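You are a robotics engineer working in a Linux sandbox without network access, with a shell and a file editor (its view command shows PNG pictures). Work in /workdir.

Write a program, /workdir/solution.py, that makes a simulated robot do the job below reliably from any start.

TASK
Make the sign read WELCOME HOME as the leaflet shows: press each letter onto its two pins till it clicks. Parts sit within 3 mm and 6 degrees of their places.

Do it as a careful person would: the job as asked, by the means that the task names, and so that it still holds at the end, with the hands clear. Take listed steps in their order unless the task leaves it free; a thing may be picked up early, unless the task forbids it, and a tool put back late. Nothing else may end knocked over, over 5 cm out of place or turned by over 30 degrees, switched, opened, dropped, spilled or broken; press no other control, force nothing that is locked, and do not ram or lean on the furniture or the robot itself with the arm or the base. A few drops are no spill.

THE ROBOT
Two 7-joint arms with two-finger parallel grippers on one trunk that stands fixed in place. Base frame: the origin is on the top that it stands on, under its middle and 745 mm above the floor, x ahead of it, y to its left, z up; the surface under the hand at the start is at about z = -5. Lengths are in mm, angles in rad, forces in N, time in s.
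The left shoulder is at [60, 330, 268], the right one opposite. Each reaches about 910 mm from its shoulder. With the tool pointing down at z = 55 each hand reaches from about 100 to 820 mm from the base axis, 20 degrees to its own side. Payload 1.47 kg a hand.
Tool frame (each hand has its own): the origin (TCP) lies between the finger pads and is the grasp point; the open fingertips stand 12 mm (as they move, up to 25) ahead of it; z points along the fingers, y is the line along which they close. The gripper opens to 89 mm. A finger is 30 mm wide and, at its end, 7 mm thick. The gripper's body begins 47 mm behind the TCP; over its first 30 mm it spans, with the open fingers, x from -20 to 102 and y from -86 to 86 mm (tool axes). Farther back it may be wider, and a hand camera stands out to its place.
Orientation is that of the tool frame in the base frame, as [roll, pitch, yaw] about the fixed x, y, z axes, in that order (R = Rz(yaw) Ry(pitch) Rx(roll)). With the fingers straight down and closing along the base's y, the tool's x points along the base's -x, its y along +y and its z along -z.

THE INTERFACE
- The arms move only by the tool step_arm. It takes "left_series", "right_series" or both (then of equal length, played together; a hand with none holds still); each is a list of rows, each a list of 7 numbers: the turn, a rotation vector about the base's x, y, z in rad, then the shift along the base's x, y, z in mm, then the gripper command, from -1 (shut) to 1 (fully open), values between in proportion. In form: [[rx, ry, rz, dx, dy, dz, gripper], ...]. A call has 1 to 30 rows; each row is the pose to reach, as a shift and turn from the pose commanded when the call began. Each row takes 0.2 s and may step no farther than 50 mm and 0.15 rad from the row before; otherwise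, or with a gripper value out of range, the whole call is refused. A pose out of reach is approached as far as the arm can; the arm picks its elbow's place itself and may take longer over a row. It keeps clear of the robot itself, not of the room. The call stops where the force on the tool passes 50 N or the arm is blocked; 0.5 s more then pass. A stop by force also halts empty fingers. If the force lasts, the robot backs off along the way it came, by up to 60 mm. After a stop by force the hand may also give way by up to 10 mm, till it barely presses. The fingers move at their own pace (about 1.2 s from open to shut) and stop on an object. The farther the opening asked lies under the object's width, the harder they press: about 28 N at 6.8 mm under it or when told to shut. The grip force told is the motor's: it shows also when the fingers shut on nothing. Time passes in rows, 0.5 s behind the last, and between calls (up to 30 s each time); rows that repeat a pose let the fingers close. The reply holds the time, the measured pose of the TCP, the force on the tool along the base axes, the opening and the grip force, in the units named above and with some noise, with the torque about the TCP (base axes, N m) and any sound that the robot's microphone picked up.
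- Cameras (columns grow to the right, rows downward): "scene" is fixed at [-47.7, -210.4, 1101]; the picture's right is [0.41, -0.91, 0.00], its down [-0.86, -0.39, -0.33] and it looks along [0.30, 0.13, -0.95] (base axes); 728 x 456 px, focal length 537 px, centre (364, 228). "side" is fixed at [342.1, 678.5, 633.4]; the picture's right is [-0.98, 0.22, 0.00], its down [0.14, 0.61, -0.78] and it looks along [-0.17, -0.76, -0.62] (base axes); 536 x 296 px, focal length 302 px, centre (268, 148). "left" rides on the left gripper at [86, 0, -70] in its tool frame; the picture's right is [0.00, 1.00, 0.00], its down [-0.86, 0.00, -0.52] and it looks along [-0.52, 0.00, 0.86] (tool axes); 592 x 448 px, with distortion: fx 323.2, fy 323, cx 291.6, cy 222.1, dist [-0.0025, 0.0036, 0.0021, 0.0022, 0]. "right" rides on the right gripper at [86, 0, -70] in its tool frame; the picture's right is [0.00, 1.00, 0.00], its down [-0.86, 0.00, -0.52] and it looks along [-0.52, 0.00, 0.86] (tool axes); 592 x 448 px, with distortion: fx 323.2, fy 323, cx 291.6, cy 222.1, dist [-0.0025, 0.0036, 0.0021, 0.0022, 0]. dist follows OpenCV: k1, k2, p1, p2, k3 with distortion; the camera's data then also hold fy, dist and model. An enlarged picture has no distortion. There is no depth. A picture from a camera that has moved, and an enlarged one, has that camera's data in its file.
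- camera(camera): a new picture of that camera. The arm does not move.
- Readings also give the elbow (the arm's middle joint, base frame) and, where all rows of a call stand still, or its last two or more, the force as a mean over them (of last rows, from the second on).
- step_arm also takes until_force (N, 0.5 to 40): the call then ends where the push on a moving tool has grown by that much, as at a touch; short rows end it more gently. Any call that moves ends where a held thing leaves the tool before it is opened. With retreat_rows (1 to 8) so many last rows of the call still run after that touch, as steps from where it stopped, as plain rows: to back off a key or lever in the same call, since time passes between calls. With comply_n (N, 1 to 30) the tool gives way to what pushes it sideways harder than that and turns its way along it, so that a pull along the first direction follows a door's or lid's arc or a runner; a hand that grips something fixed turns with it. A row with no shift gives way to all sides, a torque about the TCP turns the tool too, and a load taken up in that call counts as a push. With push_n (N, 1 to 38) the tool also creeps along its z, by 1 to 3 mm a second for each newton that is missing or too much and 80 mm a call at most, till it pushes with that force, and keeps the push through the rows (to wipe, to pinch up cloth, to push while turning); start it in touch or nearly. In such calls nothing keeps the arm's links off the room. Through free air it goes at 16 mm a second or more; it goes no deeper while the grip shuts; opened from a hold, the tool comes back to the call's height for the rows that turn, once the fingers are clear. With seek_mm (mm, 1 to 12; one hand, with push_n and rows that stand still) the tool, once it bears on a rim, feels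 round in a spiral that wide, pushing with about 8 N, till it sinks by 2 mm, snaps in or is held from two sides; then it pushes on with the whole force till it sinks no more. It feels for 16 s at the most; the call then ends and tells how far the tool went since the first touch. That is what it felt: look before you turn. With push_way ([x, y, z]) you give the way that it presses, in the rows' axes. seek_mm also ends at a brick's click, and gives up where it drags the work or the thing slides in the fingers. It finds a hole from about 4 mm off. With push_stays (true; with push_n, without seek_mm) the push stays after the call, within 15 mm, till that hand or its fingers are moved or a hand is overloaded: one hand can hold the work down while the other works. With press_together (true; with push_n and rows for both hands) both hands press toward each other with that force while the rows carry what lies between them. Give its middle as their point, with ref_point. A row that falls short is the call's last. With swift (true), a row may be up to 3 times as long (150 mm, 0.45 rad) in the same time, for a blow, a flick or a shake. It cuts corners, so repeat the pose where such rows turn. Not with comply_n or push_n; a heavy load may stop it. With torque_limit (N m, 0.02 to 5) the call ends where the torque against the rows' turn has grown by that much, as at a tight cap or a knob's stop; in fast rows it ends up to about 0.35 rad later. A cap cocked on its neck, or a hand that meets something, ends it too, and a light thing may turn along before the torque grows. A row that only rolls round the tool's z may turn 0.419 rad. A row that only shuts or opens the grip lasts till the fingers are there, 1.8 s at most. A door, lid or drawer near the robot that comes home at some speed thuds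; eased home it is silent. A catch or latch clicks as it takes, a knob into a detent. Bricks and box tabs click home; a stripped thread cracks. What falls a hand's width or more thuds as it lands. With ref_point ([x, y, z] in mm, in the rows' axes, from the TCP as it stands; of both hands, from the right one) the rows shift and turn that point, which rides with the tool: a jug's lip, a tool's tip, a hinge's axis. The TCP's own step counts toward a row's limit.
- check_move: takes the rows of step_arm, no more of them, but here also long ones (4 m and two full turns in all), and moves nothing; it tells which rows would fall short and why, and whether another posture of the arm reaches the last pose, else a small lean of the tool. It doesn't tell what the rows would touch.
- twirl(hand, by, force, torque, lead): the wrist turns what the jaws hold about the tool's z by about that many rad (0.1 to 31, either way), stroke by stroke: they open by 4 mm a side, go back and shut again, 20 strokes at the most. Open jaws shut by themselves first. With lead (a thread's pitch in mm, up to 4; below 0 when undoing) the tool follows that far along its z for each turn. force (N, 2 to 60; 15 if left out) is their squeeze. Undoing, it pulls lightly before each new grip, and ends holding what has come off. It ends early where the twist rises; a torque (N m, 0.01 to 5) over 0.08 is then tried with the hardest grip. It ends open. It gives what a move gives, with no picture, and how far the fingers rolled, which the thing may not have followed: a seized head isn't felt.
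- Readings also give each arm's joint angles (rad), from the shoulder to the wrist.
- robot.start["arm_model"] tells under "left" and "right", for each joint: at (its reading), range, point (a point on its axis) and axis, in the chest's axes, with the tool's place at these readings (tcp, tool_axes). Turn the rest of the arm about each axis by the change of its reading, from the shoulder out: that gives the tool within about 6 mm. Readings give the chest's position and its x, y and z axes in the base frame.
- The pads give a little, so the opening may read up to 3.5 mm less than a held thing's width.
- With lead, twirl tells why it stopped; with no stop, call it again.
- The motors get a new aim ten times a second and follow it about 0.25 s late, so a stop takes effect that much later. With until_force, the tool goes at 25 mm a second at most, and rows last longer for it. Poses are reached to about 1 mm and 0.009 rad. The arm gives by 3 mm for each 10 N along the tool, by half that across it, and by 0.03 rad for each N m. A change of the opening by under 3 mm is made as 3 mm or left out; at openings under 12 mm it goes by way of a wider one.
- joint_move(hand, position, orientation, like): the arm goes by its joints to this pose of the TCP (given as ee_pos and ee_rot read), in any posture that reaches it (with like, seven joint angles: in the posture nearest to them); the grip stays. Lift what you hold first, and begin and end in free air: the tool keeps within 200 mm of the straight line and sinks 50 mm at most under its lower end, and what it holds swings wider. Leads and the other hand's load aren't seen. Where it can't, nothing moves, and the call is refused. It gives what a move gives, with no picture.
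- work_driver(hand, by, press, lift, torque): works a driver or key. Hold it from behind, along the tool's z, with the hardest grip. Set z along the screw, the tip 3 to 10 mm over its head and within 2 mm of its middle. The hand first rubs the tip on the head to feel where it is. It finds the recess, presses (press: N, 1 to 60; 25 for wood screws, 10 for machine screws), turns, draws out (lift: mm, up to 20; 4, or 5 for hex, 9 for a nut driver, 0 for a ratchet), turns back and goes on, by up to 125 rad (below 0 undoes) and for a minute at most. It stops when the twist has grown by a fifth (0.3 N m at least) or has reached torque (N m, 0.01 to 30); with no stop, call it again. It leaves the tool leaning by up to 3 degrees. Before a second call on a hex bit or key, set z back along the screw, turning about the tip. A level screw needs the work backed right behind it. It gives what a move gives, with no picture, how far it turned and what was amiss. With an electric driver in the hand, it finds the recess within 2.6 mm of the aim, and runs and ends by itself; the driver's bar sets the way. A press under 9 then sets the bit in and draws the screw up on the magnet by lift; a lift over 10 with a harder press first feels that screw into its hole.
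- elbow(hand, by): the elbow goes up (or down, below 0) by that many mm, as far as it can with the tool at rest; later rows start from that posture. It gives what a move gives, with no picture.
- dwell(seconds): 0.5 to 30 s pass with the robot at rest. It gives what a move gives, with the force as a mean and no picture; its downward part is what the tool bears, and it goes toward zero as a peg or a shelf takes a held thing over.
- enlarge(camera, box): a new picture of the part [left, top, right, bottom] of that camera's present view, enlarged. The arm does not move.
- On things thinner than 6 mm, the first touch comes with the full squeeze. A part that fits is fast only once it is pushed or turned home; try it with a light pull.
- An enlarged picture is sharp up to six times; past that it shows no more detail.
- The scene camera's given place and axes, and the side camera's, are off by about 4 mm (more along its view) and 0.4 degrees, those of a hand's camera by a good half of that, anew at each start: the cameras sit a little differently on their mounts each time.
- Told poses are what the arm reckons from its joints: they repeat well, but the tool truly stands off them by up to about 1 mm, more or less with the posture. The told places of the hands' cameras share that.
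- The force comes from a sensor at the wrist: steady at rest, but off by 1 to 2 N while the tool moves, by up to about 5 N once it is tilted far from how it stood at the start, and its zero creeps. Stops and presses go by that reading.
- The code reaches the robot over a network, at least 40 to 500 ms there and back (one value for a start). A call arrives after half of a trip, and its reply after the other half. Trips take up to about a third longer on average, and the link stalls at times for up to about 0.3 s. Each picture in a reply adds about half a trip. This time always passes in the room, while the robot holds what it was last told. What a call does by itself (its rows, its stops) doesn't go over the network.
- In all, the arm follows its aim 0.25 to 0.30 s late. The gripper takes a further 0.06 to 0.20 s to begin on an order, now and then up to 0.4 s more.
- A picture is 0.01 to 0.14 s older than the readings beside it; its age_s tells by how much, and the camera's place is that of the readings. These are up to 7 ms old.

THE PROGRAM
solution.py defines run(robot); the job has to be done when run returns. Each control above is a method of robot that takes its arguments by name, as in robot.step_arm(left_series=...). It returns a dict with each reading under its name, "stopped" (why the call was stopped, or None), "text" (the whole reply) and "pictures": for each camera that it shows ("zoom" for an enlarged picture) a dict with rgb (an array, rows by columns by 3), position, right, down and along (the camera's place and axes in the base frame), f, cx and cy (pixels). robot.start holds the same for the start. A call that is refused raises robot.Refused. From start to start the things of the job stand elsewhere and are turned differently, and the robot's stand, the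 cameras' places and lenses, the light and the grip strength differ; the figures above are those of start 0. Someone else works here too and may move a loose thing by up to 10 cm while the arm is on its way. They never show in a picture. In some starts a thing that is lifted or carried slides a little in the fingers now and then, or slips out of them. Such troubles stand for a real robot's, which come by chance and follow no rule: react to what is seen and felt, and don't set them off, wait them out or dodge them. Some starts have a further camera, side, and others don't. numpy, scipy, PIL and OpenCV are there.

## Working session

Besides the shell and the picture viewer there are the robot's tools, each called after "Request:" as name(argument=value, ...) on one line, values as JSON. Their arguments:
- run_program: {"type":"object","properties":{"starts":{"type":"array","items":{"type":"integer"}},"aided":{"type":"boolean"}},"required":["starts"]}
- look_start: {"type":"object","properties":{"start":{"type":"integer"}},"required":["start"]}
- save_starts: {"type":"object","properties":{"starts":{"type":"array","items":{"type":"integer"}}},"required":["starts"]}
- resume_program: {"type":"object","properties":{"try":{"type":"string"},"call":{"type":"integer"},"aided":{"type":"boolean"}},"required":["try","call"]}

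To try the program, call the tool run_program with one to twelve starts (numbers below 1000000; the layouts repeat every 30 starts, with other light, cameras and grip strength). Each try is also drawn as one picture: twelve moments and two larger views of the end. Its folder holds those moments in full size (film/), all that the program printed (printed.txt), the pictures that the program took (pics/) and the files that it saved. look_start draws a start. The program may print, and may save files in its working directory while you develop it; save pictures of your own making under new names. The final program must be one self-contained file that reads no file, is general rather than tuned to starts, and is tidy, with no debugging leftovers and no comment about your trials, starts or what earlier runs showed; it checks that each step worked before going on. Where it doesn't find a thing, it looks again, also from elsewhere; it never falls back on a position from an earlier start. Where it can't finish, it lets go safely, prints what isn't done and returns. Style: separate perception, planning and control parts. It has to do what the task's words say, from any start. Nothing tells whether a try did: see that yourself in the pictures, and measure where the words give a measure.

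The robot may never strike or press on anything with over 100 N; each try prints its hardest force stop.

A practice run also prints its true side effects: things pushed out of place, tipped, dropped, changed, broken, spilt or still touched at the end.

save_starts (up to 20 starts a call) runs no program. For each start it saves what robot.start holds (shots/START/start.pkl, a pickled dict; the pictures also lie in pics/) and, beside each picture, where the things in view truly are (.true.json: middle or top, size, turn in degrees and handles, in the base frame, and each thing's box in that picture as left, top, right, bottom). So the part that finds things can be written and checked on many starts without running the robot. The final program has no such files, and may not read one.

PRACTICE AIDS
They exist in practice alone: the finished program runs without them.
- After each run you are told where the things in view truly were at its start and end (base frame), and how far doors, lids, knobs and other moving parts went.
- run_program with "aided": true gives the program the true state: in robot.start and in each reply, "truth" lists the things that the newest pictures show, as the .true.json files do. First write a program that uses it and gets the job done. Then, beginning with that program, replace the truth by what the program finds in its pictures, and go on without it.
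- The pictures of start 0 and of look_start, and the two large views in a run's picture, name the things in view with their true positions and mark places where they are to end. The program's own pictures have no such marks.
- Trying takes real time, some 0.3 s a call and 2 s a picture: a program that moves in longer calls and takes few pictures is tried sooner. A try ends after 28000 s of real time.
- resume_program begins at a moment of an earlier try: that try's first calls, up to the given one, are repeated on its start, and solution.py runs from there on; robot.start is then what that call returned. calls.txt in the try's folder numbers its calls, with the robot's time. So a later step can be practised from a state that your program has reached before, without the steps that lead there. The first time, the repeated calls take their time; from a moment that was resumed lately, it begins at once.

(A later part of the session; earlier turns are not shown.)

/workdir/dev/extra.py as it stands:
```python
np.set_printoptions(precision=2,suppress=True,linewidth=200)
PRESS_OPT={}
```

View /workdir/dev/m.png

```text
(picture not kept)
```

```bash
cd /workdir && cat build.sh && wc -l src/*.py && cat src/00_head.py src/10_models.py src/11_arm.py
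```

```text
#!/bin/bash
# build.sh [final]
cd /workdir
if [ "$1" = final ]; then cat src/*.py | grep -v '#DBG' > solution.py; else (cat src/*.py; echo; cat dev/extra.py) > solution.py; fi
python3 -m py_compile solution.py; wc -l solution.py
  134 src/00_head.py
  158 src/10_models.py
  100 src/11_arm.py
  138 src/20_view.py
   68 src/21_scene.py
   96 src/22_pins.py
   96 src/23_letters.py
  147 src/24_world.py
  380 src/30_plan.py
   87 src/40_control.py
  229 src/50_task.py
 1633 total
"""Makes the sign read WELCOME HOME by pressing each letter onto its two pins.

Parts of this file:
  geometry    poses and convex solids
  models      the letters, the board, the leaflet, the table and the arms
  perception  finds those things in pictures
  planning    postures, grips and collision-free routes
  control     the arms' moves, picking and pressing
  task        the leaflet's steps, with their checks and recoveries

Lengths are in mm, angles in rad, forces in N. Poses are 4 x 4 matrices in the base frame.
"""
import itertools
from dataclasses import dataclass, replace

import cv2
import numpy as np
from scipy import ndimage, optimize
from scipy.spatial.transform import Rotation

HANDS = ("left", "right")
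OTHER = {"left": "right", "right": "left"}


class Trouble(Exception):
    """A step did not work out."""


# ======================================================================================
# Geometry
# ======================================================================================

def rot_z(angle):
    angle = np.asarray(angle, float)
    c, s, o = np.cos(angle), np.sin(angle), np.zeros_like(angle)
    return np.stack([c, -s, o, s, c, o, o, o, o + 1], -1).reshape(angle.shape + (3, 3))


def rot_y(angle):
    angle = np.asarray(angle, float)
    c, s, o = np.cos(angle), np.sin(angle), np.zeros_like(angle)
    return np.stack([c, o, s, o, o + 1, o, -s, o, c], -1).reshape(angle.shape + (3, 3))


def make_pose(axes, place):
    pose = np.eye(4)
    pose[:3, :3], pose[:3, 3] = axes, place
    return pose


def shift(x=0.0, y=0.0, z=0.0, yaw=0.0):
    return make_pose(rot_z(yaw), (x, y, z))


def turn(rotation_vector):
    return make_pose(Rotation.from_rotvec(rotation_vector).as_matrix(), 0.0)


def inverse(pose):
    return make_pose(pose[:3, :3].T, -pose[:3, :3].T @ pose[:3, 3])


def apply(pose, points):
    return np.asarray(points, float) @ pose[:3, :3].T + pose[:3, 3]


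def at_height(points, z=0.0):
    points = np.asarray(points, float)
    return np.concatenate([points, np.full(points.shape[:-1] + (1,), z)], -1)


def yaw_of(pose):
    return float(np.arctan2(pose[1, 0], pose[0, 0]))


def tilt_of(pose):
    """Angle between the pose's z axis and the vertical, whichever way up it is."""
    return float(np.arccos(min(1.0, abs(pose[2, 2]))))


def turn_between(start, end):
    return Rotation.from_matrix(end[:3, :3] @ start[:3, :3].T).as_rotvec()


def angle_between(a, b):
    return float(np.linalg.norm(turn_between(a, b)))


def apart(a, b):
    """Level distance between two poses."""
    return float(np.linalg.norm(a[:2, 3] - b[:2, 3]))


def grid(*axes):
    """All combinations of the given values, one to a row."""
    return np.stack(np.meshgrid(*axes, indexing="ij"), -1).reshape(-1, len(axes)).astype(float)


def circle(radius, count=16):
    angles = np.arange(count) * 2 * np.pi / count
    return radius * np.c_[np.cos(angles), np.sin(angles)]


def rectangle(half_x, half_y):
    return np.array([(-1, -1), (1, -1), (1, 1), (-1, 1)]) * np.array([half_x, half_y], float)


def edge_samples(polygon, spacing):
    """Points along a polygon, and the normals that point to the right of its course."""
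    points, normals = [], []
    for a, b in zip(polygon, np.roll(polygon, -1, 0)):
        length = np.linalg.norm(b - a)
        count = int(round(length / spacing))
        points += [a + (b - a) * (i + 1) / (count + 1) for i in range(count)]
        normals += [np.array([b[1] - a[1], a[0] - b[0]]) / length for _ in range(count)]
    return np.array(points), np.array(normals)


def solid(pose, faces):
    """A convex solid as rows (normal, offset), from such rows in the pose's own frame."""
    faces = np.array(faces, float)
    normals = faces[:, :3] @ pose[:3, :3].T
    return np.c_[normals, faces[:, 3] + normals @ pose[:3, 3]]


def box(pose, half_size):
    return solid(pose, np.c_[np.r_[np.eye(3), -np.eye(3)], np.tile(half_size, 2)])


def distance_to(body, points):
    beyond = points @ body[:, :3].T - body[:, 3]
    return np.sqrt((np.maximum(beyond, 0) ** 2).sum(-1)) + np.minimum(beyond.max(-1), 0)


# ======================================================================================
# Models
# ======================================================================================

LETTER_THICKNESS = 16.0
LETTER_HEIGHT = 49.4
HOLE_RADIUS = 2.5


@dataclass(frozen=True)
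class Grip:
    """Where the pads meet a letter, in the letter's frame."""
    x: float
    y: float
    across: bool
    width: float
    cost: float = 0.0
    in_notch: bool = False


class Shape:
    """A letter. Its frame lies in the middle of its upper face, with x along the text."""

    def __init__(self, name, outline, holes, grips, counter=None, fits=(0.0,)):
        self.name = name
        self.outline = np.array(outline, float)
        self.counter = None if counter is None else np.array(counter, float)
        self.holes = np.array(holes, float)
        self.grips = grips
        self.fits = fits
        self.half = np.abs(self.outline).max(0)
        rings = [self.outline] if counter is None else [self.outline, self.counter]
        self.face = cv2.fillPoly(np.zeros((320, 320), np.uint8), [np.int32(4 * ring + 160.5) for ring in rings], 1)

    def rims(self, spacing, holes=True):
        """Points on the edges of the upper face, with normals that point off the wood."""
        parts = [edge_samples(self.outline, spacing)]
        if self.counter is not None:
            parts.append(edge_samples(self.counter[::-1], spacing))
        if holes:
            ring = circle(1.0, int(20 / spacing))
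            parts += [(hole + HOLE_RADIUS * ring, -ring) for hole in self.holes]
        return tuple(at_height(np.concatenate(part)) for part in zip(*parts))

    def covers(self, points):
        cells = np.clip(4 * points[..., :2] + 160.5, 0, 319).astype(int)
        return self.face[cells[..., 1], cells[..., 0]] > 0

    def spheres(self, pose):
        radius = LETTER_THICKNESS / 2
        centres = at_height(grid(*[np.linspace(-1, 1, 4)] * 2) * (self.half - 0.8 * radius), -radius)
        return at_height(apply(pose, centres), radius)

    def nearest_fit(self, pose, other):
        """Of the poses in which the letter looks as it does in `pose`, the one most like `other`."""
        return min((pose @ shift(yaw=yaw) for yaw in self.fits), key=lambda fit: angle_between(fit, other))

    def body(self, pose):
        return box(pose @ shift(z=-LETTER_THICKNESS / 2), (*self.half, LETTER_THICKNESS / 2))


def mirrored(points, sign):
    """An outline that goes on as its own mirror image."""
    return list(points) + [(x * sign[0], y * sign[1]) for x, y in points[::-1]]


def letter_shapes():
    top, tall = LETTER_HEIGHT / 2, LETTER_HEIGHT
    sideways, downward = (-1, 1), (1, -1)
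    outer = [(21.7, 10.8), (17.6, 20.6), (7.8, top)]
    inner = [(10.55, 10.0), (9.4, 12.8), (6.6, 14.0)]
    shapes = [
        Shape("W", mirrored([(0, -5.0), (7.5, -top), (19.3, -top), (28.65, top), (17.9, top),
                             (12.35, -7.0), (4.85, 13.75)], sideways),
              [(-21.25, 13.85), (21.25, 13.85)],
              [Grip(0, -5.5, False, 38.5, in_notch=True), Grip(-18.6, 0, False, tall, 1.0),
               Grip(18.6, 0, False, tall, 1.0), Grip(0, 16, True, 57.3, 2.0)]),
        Shape("E", mirrored([(12.75, 4.9), (-6.4, 4.9), (-6.4, 14.25), (17.7, 14.25), (17.7, top),
                             (-17.7, top)], downward),
              [(-12.0, -18.25), (-12.0, 18.25)],
              [Grip(-4, 0, False, tall), Grip(0, 14, True, 35.4, 0.8), Grip(0, -14, True, 35.4, 0.8)]),
        Shape("L", [(-16.7, -top), (16.7, -top), (16.7, -13.75), (-5.4, -13.75), (-5.4, top),
                    (-16.7, top)],
              [(-11.0, 17.8), (10.0, -19.2)],
              [Grip(-5, 0, False, tall), Grip(0, -14, True, 33.4, 0.8)]),
        Shape("C", mirrored(mirrored(inner, sideways)[::-1] + [(10.55, 7.0), (21.7, 7.0)]
                            + mirrored(outer, sideways), downward),
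              [(-16.0, 0.0), (0.0, 19.3)],
              [Grip(-2, 0, False, tall), Grip(0, 0, True, 43.4, 0.8)]),
        Shape("O", mirrored(mirrored(outer, sideways), downward),
              [(-16.0, 0.0), (16.0, 0.0)],
              [Grip(0, 0, False, tall), Grip(0, 0, True, 43.4, 0.8)],
              counter=mirrored(mirrored(inner, sideways), downward), fits=(0.0, np.pi)),
        Shape("M", mirrored([(0, -14.6), (13.35, 4.95), (13.35, -top), (top, -top), (top, top),
                             (13.45, top), (0, 3.85)], sideways),
              [(-19.0, -16.85), (19.0, -16.85)],
              [Grip(0, -8, True, tall), Grip(-12, 0, False, tall, 1.0), Grip(12, 0, False, tall, 1.0)]),
        Shape("H", mirrored(mirrored([(19.7, top), (8.55, top), (8.55, 5.4)], sideways), downward),
              [(-14.0, 15.85), (14.0, -15.85)],
              [Grip(0, 0, False, tall), Grip(0, 0, True, 39.4, 0.8)], fits=(0.0, np.pi)),
    ]
    return {shape.name: shape for shape in shapes}


SHAPES = letter_shapes()

# The board's frame lies in the middle of its teal face, with x along the text.
BOARD_HALF = (220.0, 92.0)
BOARD_THICKNESS = 16.0
BORDER_WIDTH, BORDER_HEIGHT = 8.0, 3.0
PIN_HEIGHT = 10.0
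PIN_HULL = np.concatenate([at_height(circle(r), z) for r, z in ((2.2, 0), (2.2, 7.2), (1.45, PIN_HEIGHT))])
ROW_OFFSET, LETTER_GAP = 41.5, 12.95


@dataclass(eq=False)
class Slot:
    """A letter's place on the board."""
    shape: Shape
    pose: np.ndarray
    pins: np.ndarray


def board_slots():
    slots = []
    for word, y in (("WELCOME", ROW_OFFSET), ("HOME", -ROW_OFFSET)):
        shapes = [SHAPES[name] for name in word]
        x = -sum(shape.half[0] for shape in shapes) - LETTER_GAP * (len(word) - 1) / 2
        for shape in shapes:
            x += shape.half[0]
            slots.append(Slot(shape, shift(x, y, LETTER_THICKNESS), at_height(shape.holes + (x, y))))
            x += shape.half[0] + LETTER_GAP
    return slots


SLOTS = board_slots()
BOARD_CORNERS = at_height(rectangle(*BOARD_HALF))

# The leaflet leans back over its foot; its frame lies in the foot's middle, with y to the back.
LEAFLET_HALF = (210.0, 98.0)
LEAFLET_LEAN, LEAFLET_LENGTH = np.radians(60), 305.0
SHEET = shift(y=-LEAFLET_HALF[1]) @ turn((LEAFLET_LEAN, 0, 0)) @ shift(y=LEAFLET_LENGTH / 2)
LEAFLET_CORNERS = np.r_[apply(SHEET, at_height(rectangle(LEAFLET_HALF[0], LEAFLET_LENGTH / 2))),
                        at_height(rectangle(*LEAFLET_HALF))[2:]]

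# The table's frame lies in the middle of its top, with x to the right and y to the back.
TABLE_HALF = (625.0, 400.0)
WALL_GAPS = {(1, 0): 10.0, (0, 1): 10.0, (-1, 0): 350.0, (0, -1): 400.0}
TABLE_LEVEL = -5.0

FULL_OPENING = 88.9


def finger_reach(opening):
    """How far the fingertips stand ahead of the TCP; they swing on links 55 mm long."""
    return 25.3 - 55.0 + np.sqrt(55.0 ** 2 - (opening / 2 - 9.0) ** 2)


# The right arm with all joints at zero, from its shoulder. The left arm is its mirror image.
SHOULDER = np.array([60.0, -330.0, 268.0])
JOINT_POINTS = np.array([(0, 0, 0), (0, 0, 0), (0, 0, 293), (52.5, 0, 293), (-25, 0, 635.5),
                         (-25, 0, 635.5), (-101, 0, 732.5)], float)
TOOL_AT_ZERO = make_pose(np.diag([-1.0, -1.0, 1.0]), (-101, 0, 882.3))
JOINT_RANGE = np.array([(-3.054, 3.054), (-2.024, 2.059), (-3.054, 3.054), (-0.052, 3.159),
                        (-3.054, 3.054), (-1.658, 3.106), (-3.054, 3.054)])
MIRROR = {"left": np.array([1.0, -1.0, 1.0]), "right": np.ones(3)}
FINGERS_DOWN = np.diag([1.0, -1.0, -1.0, 1.0])
CAMERA_MOUNT = shift(86, 0, -70) @ turn((0, -0.545, 0)) @ shift(yaw=np.pi / 2)
CAMERA_FIELD = (0.88, 0.66)
PLATE_HALF = (76.0, 76.0, 10.0)

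# Capsules (end, end, radius) that wrap the arm's foot and its first six links.
LINK_CAPSULES = [
    [((0, 0, -250), (0, 0, -120), 48), ((-70, -10, -236), (-70, 10, -236), 20)],
    [((0, 0, -95), (0, 0, -25), 48), ((0, -8, 0), (0, 35, 0), 49)],
    [((0, 72, 0), (0, 72, 108), 48), ((0, 36, 108), (0, 36, 108), 47), ((0, 0, 105), (0, 0, 185), 44)],
    [((0, 0, 215), (20, 0, 270), 44), ((52, 24, 293), (52, -30, 293), 45)],
    [((52, -70, 293), (-25, -66, 378), 44), ((-25, -33, 378), (-25, -33, 378), 43),
     ((-25, 0, 378), (-25, 0, 460), 43)],
    [((-25, -5, 485), (-25, -5, 485), 42), ((-25, -35, 515), (-25, -60, 555), 33),
     ((-25, -60, 585), (-25, -58, 635), 38)],
    [((-25, -25, 635), (-25, 20, 635), 41), ((-63, 0, 640), (-63, 0, 640), 42),
     ((-101, 0, 630), (-101, 0, 700), 41)],
]
MAST_CAPSULES = [((0, 0, 0), (0, 0, 60), 49), ((-76, 0, 102), (40, 0, 102), 33),
                 ((-10, 0, 135), (-25, 0, 195), 27), ((-30, 0, 215), (-150, 0, 690), 22),
                 ((-140, -45, 800), (-140, 45, 800), 75)]


def beads(capsules, spacing=0.7):
    """Spheres, as rows (centre, radius), that fill the capsules."""
    rows = []
    for a, b, radius in capsules:
        count = 1 + int(np.ceil(np.linalg.norm(np.subtract(b, a)) / (spacing * radius)))
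        rows += [(*centre, radius) for centre in np.linspace(a, b, count)]
    return np.array(rows, float)


LINK_SPHERES = [beads(capsules) for capsules in LINK_CAPSULES]
LINK_STARTS = np.cumsum([0] + [len(spheres) for spheres in LINK_SPHERES])
MAST_SPHERES = beads(MAST_CAPSULES, 0.9)


def hand_spheres(opening):
    """Spheres that wrap the gripper and its camera, in the tool's frame."""
    tip, pad = finger_reach(opening), opening / 2
    half = [(x, pad + 3.6, tip - back, 3.9) for x in (-12, -6, 0, 6, 12) for back in (3.9, 12)]
    half += [(x, pad + 6, tip - back, 8) for x in (-8, 8) for back in (24, 35)]
    half += [(0, pad + 13, tip - 50, 18), (0, pad + 25, tip - 72, 18), (0, 28, -70, 24), (0, 18, -102, 36),
             (0, 40, -165, 14)]
    middle = [(0, 0, -70, 24), (0, 0, -135, 39), (0, 0, -160, 39),
              (92, 0, -83, 22), (66, 0, -100, 13), (48, 0, -112, 13)]
    return np.concatenate([half, np.array(half) * (1, -1, 1, 1), middle])


def link_frames(joints):
    """Axes and shifts that carry each part of the right arm from zero to the given postures."""
    axes = np.broadcast_to(np.eye(3), (len(joints), 3, 3))
    frames = [(axes, np.broadcast_to(SHOULDER, (len(joints), 3)))]
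    for k, point in enumerate(JOINT_POINTS):
        axes, place = frames[-1]
        turned = axes @ (rot_y if k % 2 else rot_z)(joints[:, k])
        frames.append((turned, place + (axes - turned) @ point))
    return frames


def mirror_pose(hand, pose):
    sign = np.r_[MIRROR[hand], 1.0]
    return pose * sign * sign[:, None]


def tool_poses(hand, joints):
    axes, place = link_frames(joints)[-1]
    poses = np.tile(np.eye(4), (len(joints), 1, 1))
    poses[:, :3, :3], poses[:, :3, 3] = axes, place
    return mirror_pose(hand, poses @ TOOL_AT_ZERO)


def arm_spheres(hand, joints, tool_spheres):
    """Centres (posture by sphere) and radii of the spheres of an arm and of what rides on its tool."""
    riding = np.c_[apply(TOOL_AT_ZERO, tool_spheres[:, :3] * MIRROR[hand]), tool_spheres[:, 3]]
    parts = LINK_SPHERES + [riding]
    centres = [part[:, :3] @ axes.transpose(0, 2, 1) + place[:, None]
               for part, (axes, place) in zip(parts, link_frames(joints))]
    return np.concatenate(centres, 1) * MIRROR[hand], np.concatenate(parts)[:, 3]


def standing_spheres(hand, joints, opening=FULL_OPENING):
    centres, radii = arm_spheres(hand, np.array([joints]), hand_spheres(opening))
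    return np.c_[centres[0], radii]


def robot_spheres(reading):
    """Spheres that wrap the whole robot as it stands in a reading."""
    return np.concatenate([MAST_SPHERES] + [
        standing_spheres(hand, reading[hand + "_joint angles"], reading[hand + "_grip_width"]) for hand in HANDS])
```

```bash
cd /workdir && cat src/20_view.py src/21_scene.py src/22_pins.py
```

```text
# ======================================================================================
# Perception
# ======================================================================================

BALL = np.concatenate([at_height(circle(np.cos(a), 12), np.sin(a)) for a in np.linspace(-1.3, 1.3, 7)])
WARMTH, COOLNESS, PALENESS = (1, 0, -1), (-1, 0, 1), (-1, 0, 2)


class View:
    """A picture with its camera. The camera's frame has x to the right and z along the view."""

    def __init__(self, picture, spheres=(), correction=None):
        self.rgb = np.asarray(picture["rgb"], np.float32)
        axes = np.column_stack([picture["right"], picture["down"], picture["along"]])
        self.pose = make_pose(Rotation.from_matrix(axes).as_matrix(), picture["position"])
        if correction is not None:
            self.pose = self.pose @ correction
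        self.eye = self.pose[:3, 3]
        self.focal = float(picture["f"])
        self.centre = np.array([picture["cx"], picture["cy"]], float) - 0.5
        self.size = np.array(self.rgb.shape[1::-1])
        if "dist" in picture:
            lens, plain = (np.array([[self.focal, 0, self.centre[0]], [0, fy, self.centre[1]], [0, 0, 1]])
                           for fy in (picture["fy"], self.focal))
            self.rgb = cv2.undistort(self.rgb, lens, np.array(picture["dist"], float), None, plain)
        self.light = cv2.GaussianBlur(self.rgb, (0, 0), 0.7).min(2)
        self.hidden = np.zeros(self.rgb.shape[:2], np.uint8)
        for sphere in spheres:
            if (sphere[:3] - self.eye) @ self.pose[:3, 2] > sphere[3] + 15:
                self.hide(sphere[:3] + BALL * (sphere[3] + 0.006 * np.linalg.norm(sphere[:3] - self.eye)))

    def hide(self, corners):
        """Marks what lies behind a convex body as unseen."""
        cv2.fillConvexPoly(self.hidden, cv2.convexHull(self.project(corners).round().astype(np.int32)), 1)

    def shows(self, points, border=2.0):
        pixels = self.project(points)
        return self.holds(pixels, border) & (sample(self.hidden, pixels) == 0)

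    def tone(self, weights):
        """A weighted sum of the channels' logarithms; NaN where the view is hidden."""
        tone = np.log(cv2.GaussianBlur(self.rgb, (0, 0), 0.8) + 6) @ np.float32(weights)
        return np.where(self.hidden > 0, np.nan, tone)

    def project(self, points):
        local = (np.asarray(points, float) - self.eye) @ self.pose[:3, :3]
        pixels = self.centre + self.focal * local[..., :2] / np.maximum(local[..., 2:], 1.0)
        return np.where(local[..., 2:] > 1.0, np.clip(pixels, -2e4, 2e4), -2e4)

    def scale(self, point):
        """Pixels to the millimetre at a point."""
        return self.focal / max(1.0, (point - self.eye) @ self.pose[:3, 2])

    def on_plane(self, pixels, z):
        rays = at_height((np.asarray(pixels, float) - self.centre) / self.focal, 1.0) @ self.pose[:3, :3].T
        return self.eye + rays * (z - self.eye[2]) / np.minimum(rays[..., 2:], -1e-3)

    def holds(self, pixels, border=2.0):
        return ((pixels >= border) & (pixels <= self.size - 1 - border)).all(-1)


def sample(image, pixels):
    return ndimage.map_coordinates(image, [pixels[..., 1], pixels[..., 0]], order=1, mode="nearest")


def find_edges(image, pixels, normals, reach):
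    """Offset and steepness of the fall in brightness near each pixel, along its normal."""
    steps = np.arange(-np.ceil(reach) - 1, np.ceil(reach) + 1.1, 0.5)
    profile = sample(image, pixels[:, None] + steps[None, :, None] * normals[:, None])
    fall = ndimage.gaussian_filter1d(profile, 1.2, axis=1, order=1, mode="nearest") * -2
    peaks = (fall[:, 1:-1] >= fall[:, :-2]) & (fall[:, 1:-1] > fall[:, 2:])
    merit = peaks * fall[:, 1:-1] * np.exp(-(steps[1:-1] / reach) ** 2)
    rows, best = np.arange(len(pixels)), merit.argmax(1) + 1
    before, at, after = (fall[rows, best + k] for k in (-1, 0, 1))
    fraction = np.clip(0.5 * (after - before) / np.maximum(2 * at - before - after, 1e-6), -1, 1)
    return steps[best] + 0.5 * fraction, np.where(merit.max(1) > 0, at, 0.0)


def moved(pose, change):
    """A pose turned about its own origin and shifted, both in base axes."""
    return make_pose(Rotation.from_rotvec(change[3:6]).as_matrix() @ pose[:3, :3], pose[:3, 3] + change[:3])


def fit_edges(view, image, pose, edges, spread, reaches):
    """Fits a body's pose to edges in a picture.

    edges(pose) gives the points, tangents and outward directions of the edges that show from
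    there. spread is how far each of the pose's six figures is expected to be off. Returns the
    pose and the share of the edges that the picture bears out.
    """
    start, change, support = pose, np.zeros(7), 0.0
    stiffness = np.diag(1.0 / np.r_[spread, 0.3] ** 2)
    for reach in reaches:
        points, tangents, outward = edges(pose)
        pixels = view.project(apply(pose, points))
        along = view.project(apply(pose, points + 0.1 * tangents)) - pixels
        normals = along[:, ::-1] * (1, -1) / np.maximum(np.linalg.norm(along, axis=1, keepdims=True), 1e-9)
        away = view.project(apply(pose, points + 0.1 * outward)) - pixels
        normals *= np.sign((normals * away).sum(1, keepdims=True))
        offsets, steepness = find_edges(image, pixels, normals, reach)
        shown = view.shows(apply(pose, points))
        steepness *= shown
        clear = np.clip(steepness / max(4.0, 0.5 * np.percentile(steepness, 75)), 0, 1)
        slopes = np.ones((len(points), 7))
        for k, step in enumerate(np.eye(6) * 1e-3):
            slopes[:, k] = ((view.project(apply(moved(pose, step), points)) - pixels) * normals).sum(1) * 1e3
        step = np.zeros(7)
        for width in (1.0, 0.5, 0.25, 0.25):
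            miss = offsets - change[6] - slopes @ step
            weights = clear ** 2 / (1 + (miss / (width * reach)) ** 2) ** 2 / (0.3 * reach) ** 2
            step = np.linalg.solve(slopes.T * weights @ slopes + stiffness,
                                   slopes.T * weights @ (offsets - change[6]) - stiffness @ change)
        change += step
        pose = moved(start, change)
        tolerance = 0.6 + 0.15 * view.scale(pose[:3, 3])
        support = np.sum((np.abs(miss) < tolerance) & (clear > 0.25)) / (0.6 * shown.sum() + 0.4 * len(shown))
    return pose, support


def fit_letter(view, shape, pose, spread, aloft=False):
    """Refines a letter's pose that is right to about 3 mm. Aloft, its lower edges show as well."""
    points, normals = shape.rims(1.0)
    on_hole = np.linalg.norm(points[:, None, :2] - shape.holes, axis=2).min(1) < HOLE_RADIUS + 0.1
    below = points - (0, 0, LETTER_THICKNESS)

    def edges(now):
        eye = apply(inverse(now), view.eye)
        facing = ((eye - points) * normals).sum(1) / abs(eye[2])
        upper = (facing < 0.02) | (facing > 0.15) | on_hole
        rays = below + np.linspace(0.2, 1.15, 6)[:, None, None] * (eye - below) / (1 + abs(eye[2]) / LETTER_THICKNESS)
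        lower = aloft & (facing > 0.15) & ~on_hole & ~shape.covers(rays).any(0)
        outward = np.r_[normals[upper], normals[lower]]
        return np.r_[points[upper], below[lower]], np.cross((0, 0, 1), outward), outward

    scale = view.scale(pose[:3, 3])
    return fit_edges(view, view.light, pose, edges, spread, [max(2.0, scale * mm) for mm in (3, 2.1, 1.2, 0.7, 0.5)])


def contrast(views, tones, inner, outer, places, full):
    """For each (x, y, yaw), how well the inner points outdo the outer ones in tone.

    A pair counts as 1 at most, which it reaches where the tones differ by `full` in each view.
    """
    scores = np.zeros(len(places))
    for yaw in np.unique(places[:, 2]):
        chosen = places[:, 2] == yaw
        points = at_height(places[chosen, :2])[:, None] + np.r_[inner, outer] @ rot_z(yaw).T
        total = seen = 0.0
        for view, tone in zip(views, tones):
            pixels = np.clip(view.project(points) + 1.5, 0, view.size + 1).astype(int)
            values = tone[pixels[..., 1], pixels[..., 0]]
            gain = np.clip((values[:, :len(inner)] - values[:, len(inner):]) / full, -1, 1)
            total, seen = total + np.nan_to_num(gain), seen + np.isfinite(gain)
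        scores[chosen] = (total / (seen + 0.5)).mean(1)
    return scores


def find_rectangle(views, weights, full, plane, half, places, step, finest=3.0):
    """The pose, near one of the given (x, y, yaw), at which a rectangle in `plane` stands out best."""
    tones = [np.pad(view.tone(weights), 1, constant_values=np.nan) for view in views]
    points, normals = edge_samples(rectangle(*half), sum(half) / 20)
    nearby = grid(*[np.arange(-2, 3)] * 3) * (0.5, 0.5, 0.5 / max(half))
    while True:
        gap = max(0.75 * step, 1.3 * finest)
        inner, outer = (apply(plane, at_height(points + side * gap * normals)) for side in (-1, 1))
        scores = contrast(views, tones, inner, outer, places, full)
        if step < finest:
            x, y, yaw = places[scores.argmax()]
            return shift(x, y, 0, yaw), float(scores.max())
        best = places[np.argsort(-scores)[:12]]
        places, step = np.unique((best[:, None] + step * nearby).reshape(-1, 3).round(6), axis=0), step / 2


def places_about(pose, xs, ys, degrees):
    spots = apply(pose, at_height(grid(xs, ys)))[:, :2]
    return np.concatenate([at_height(spots, yaw_of(pose) + yaw) for yaw in np.radians(degrees)])


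def find_leaflet(views, level, near=None):
    """The leaflet's pose and how well it shows, from the outline of its pale sheet."""
    if near is None:
        places = places_about(np.eye(4), range(300, 821, 24), range(-520, 521, 24), range(-150, -29, 6))
    else:
        places = places_about(near, range(-16, 17, 8), range(-16, 17, 8), (-2, 0, 2))
    steps = (24, 3.0) if near is None else (8, 1.1)
    half = (LEAFLET_HALF[0], LEAFLET_LENGTH / 2)
    pose, score = find_rectangle(views, PALENESS, 0.7, shift(z=level) @ SHEET, half, places, *steps)
    return shift(z=level) @ pose, score


def find_table(views, leaflet):
    """The pose of the table, at whose back the leaflet stands, from the outline of its top."""
    places = places_about(leaflet, range(-384, 385, 24), range(-300, -150, 24), range(-10, 11, 2))
    pose, score = find_rectangle(views, WARMTH, 0.15, shift(z=leaflet[2, 3]), TABLE_HALF, places, 24)
    return shift(z=leaflet[2, 3]) @ pose, score


def find_board(views, table):
    """The board's pose but for half a turn, from the outline of its teal face."""
    places = places_about(table, range(-420, 421, 24), range(-320, 321, 24), range(-90, 90, 6))
    level = table[2, 3] + BOARD_THICKNESS
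    half = np.subtract(BOARD_HALF, BORDER_WIDTH)
    pose, score = find_rectangle(views, COOLNESS, 0.9, shift(z=level + 1), half, places, 24)
    return shift(z=level) @ pose, score


def finger_edges(opening):
    """Points, tangents and directions toward the dark side of the fingers' outlines."""
    tip, pad = finger_reach(opening), opening / 2
    rows = [((x, pad, tip), (1, 0, 0), (0, 1, -1)) for x in np.arange(-11, 12)]
    rows += [((14.9, pad + y, tip), (0, 1, 0), (-1, 0, -1)) for y in np.arange(3.5, 5.9, 0.3)]
    rows += [((14.9, pad + 7.3, tip - z), (0, 0, 1), (-1, -1, 0)) for z in np.arange(3, 13)]
    rows += [((-15.07, pad, tip - z), (0, 0, 1), (1, 1, 0)) for z in np.arange(4, 28, 1.5)]
    return np.concatenate([rows, np.array(rows) * (1, -1, 1)]).transpose(1, 0, 2)


def mount_correction(picture, tool, opening):
    """How a hand camera truly sits on its mount, going by its view of its own fingers."""
    view, edges = View(picture), finger_edges(opening)
    grey = cv2.GaussianBlur(view.rgb.mean(2), (0, 0), 0.7)
    seen, support = fit_edges(view, grey, tool, lambda _: edges, (3, 3, 3, 0.004, 0.004, 0.004),
                              (20, 12, 8, 4, 2, 2))
    return inverse(view.pose) @ tool @ inverse(seen) @ view.pose, support


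def pin_outline(view, foot):
    """Middle and area, in pixels, of the outline of a pin that stands at a point."""
    moments = cv2.moments(cv2.convexHull(view.project(foot + PIN_HULL).astype(np.float32)))
    area = max(moments["m00"], 1e-6)
    return np.array([moments["m10"], moments["m01"]]) / area, area


def find_pins(view, level):
    """The feet of the pins that stand free against the teal face, which is taken to lie at `level`."""
    nearest = view.scale(view.on_plane((view.size[0] / 2, 0), level))
    width = 2 * int(7 * max(nearest, view.scale(view.on_plane(view.size / 2, level)))) + 3
    smooth = cv2.GaussianBlur(view.rgb, (0, 0), max(0.6, 0.015 * width))
    blue = smooth @ np.float32([-0.3, 0, 1])
    lack = 1 - blue / np.maximum(cv2.medianBlur(np.clip(blue, 0, 255).astype(np.uint8), width), 4)
    teal = (smooth[..., 2] > 1.15 * smooth[..., 0]) & (smooth[..., 1] > 1.15 * smooth[..., 0])
    count, labels, stats, _ = cv2.connectedComponentsWithStats((lack > 0.35).astype(np.uint8))
    margin, feet = max(2, width // 10), []
    for k in range(1, count):
        left, top, wide, high, area = stats[k]
        if area < 6 or not view.holds(np.array([(left, top), (left + wide, top + high)]), margin).all():
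            continue
        part = np.s_[top - margin:top + high + margin, left - margin:left + wide + margin]
        away = ndimage.distance_transform_edt(labels[part] != k)
        ring = (away > margin - 1) & (away <= margin)
        if teal[part][ring].mean() < 0.85:
            continue
        floor, peak = np.median(lack[part][ring]), np.percentile(lack[part][away == 0], 70)
        weights = np.clip(((lack[part] - floor) / max(peak - floor, 0.1) - 0.3) / 0.4, 0, 1) * (away < margin)
        if weights.sum() < 4:
            continue
        middle = np.array(ndimage.center_of_mass(weights))[::-1] + (left - margin, top - margin)
        foot = view.on_plane(middle, level + PIN_HEIGHT / 2) - (0, 0, PIN_HEIGHT / 2)
        expected, expected_area = pin_outline(view, foot)
        if 0.6 < weights.sum() / (expected_area + 8) < 1.6:
            feet.append(view.on_plane(2 * middle - expected, level + PIN_HEIGHT / 2) - (0, 0, PIN_HEIGHT / 2))
    return np.array(feet).reshape(-1, 3)


def match_pins(view, feet, board, pins, turns, within):
    """The board's pose that puts most pins on the feet seen, and how many those are.

    The search covers the given turns and a shift of up to `within` where the feet stand.
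    """
    best = (0, 0.0, board)
    for yaw in turns:
        turned = board @ shift(yaw=yaw)
        offsets = feet[:, None, :2] - apply(turned, pins)[:, :2]
        trials = offsets[np.linalg.norm(offsets, axis=2) < within]
        misses = np.linalg.norm(offsets - trials[:, None, None], axis=3).min(2, initial=99.0)
        for trial, miss in zip(trials, misses):
            merit = np.maximum(1 - (miss / 8) ** 2, 0).sum() - 0.001 * np.linalg.norm(trial)
            if merit > best[1]:
                best = (int((miss < 6).sum()), merit, shift(*trial) @ turned)
    return best[2], best[0]


def fit_pins(view, feet, board, pins, weights, spread):
    """Refines the board's place, height and turn; `spread` is how far the last two may be off.

    Returns the pose and, for each pin, how far the nearest foot stands from it.
    """
    def pose(change):
        return shift(*change[:3]) @ board @ shift(yaw=change[3])

    def offsets(change):
        raised = view.eye + (feet - view.eye) * (view.eye[2] - board[2, 3] - change[2]) / (view.eye[2] - feet[:, 2:])
        away = (raised - apply(pose(change), pins)[:, None])[..., :2]
        return away[np.arange(len(pins)), np.linalg.norm(away, axis=2).argmin(1)]

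    change = np.zeros(4)
    for limit in (8.0, 3.0):
        trust = (weights * (np.linalg.norm(offsets(change), axis=1) < limit))[:, None] / 0.2
        change = optimize.least_squares(lambda c: np.r_[(offsets(c) * trust).ravel(), c / (50, 50, *spread)],
                                        change, loss="soft_l1", x_scale=(1, 1, 1, 0.01)).x
    return pose(change), np.linalg.norm(offsets(change), axis=1)
```

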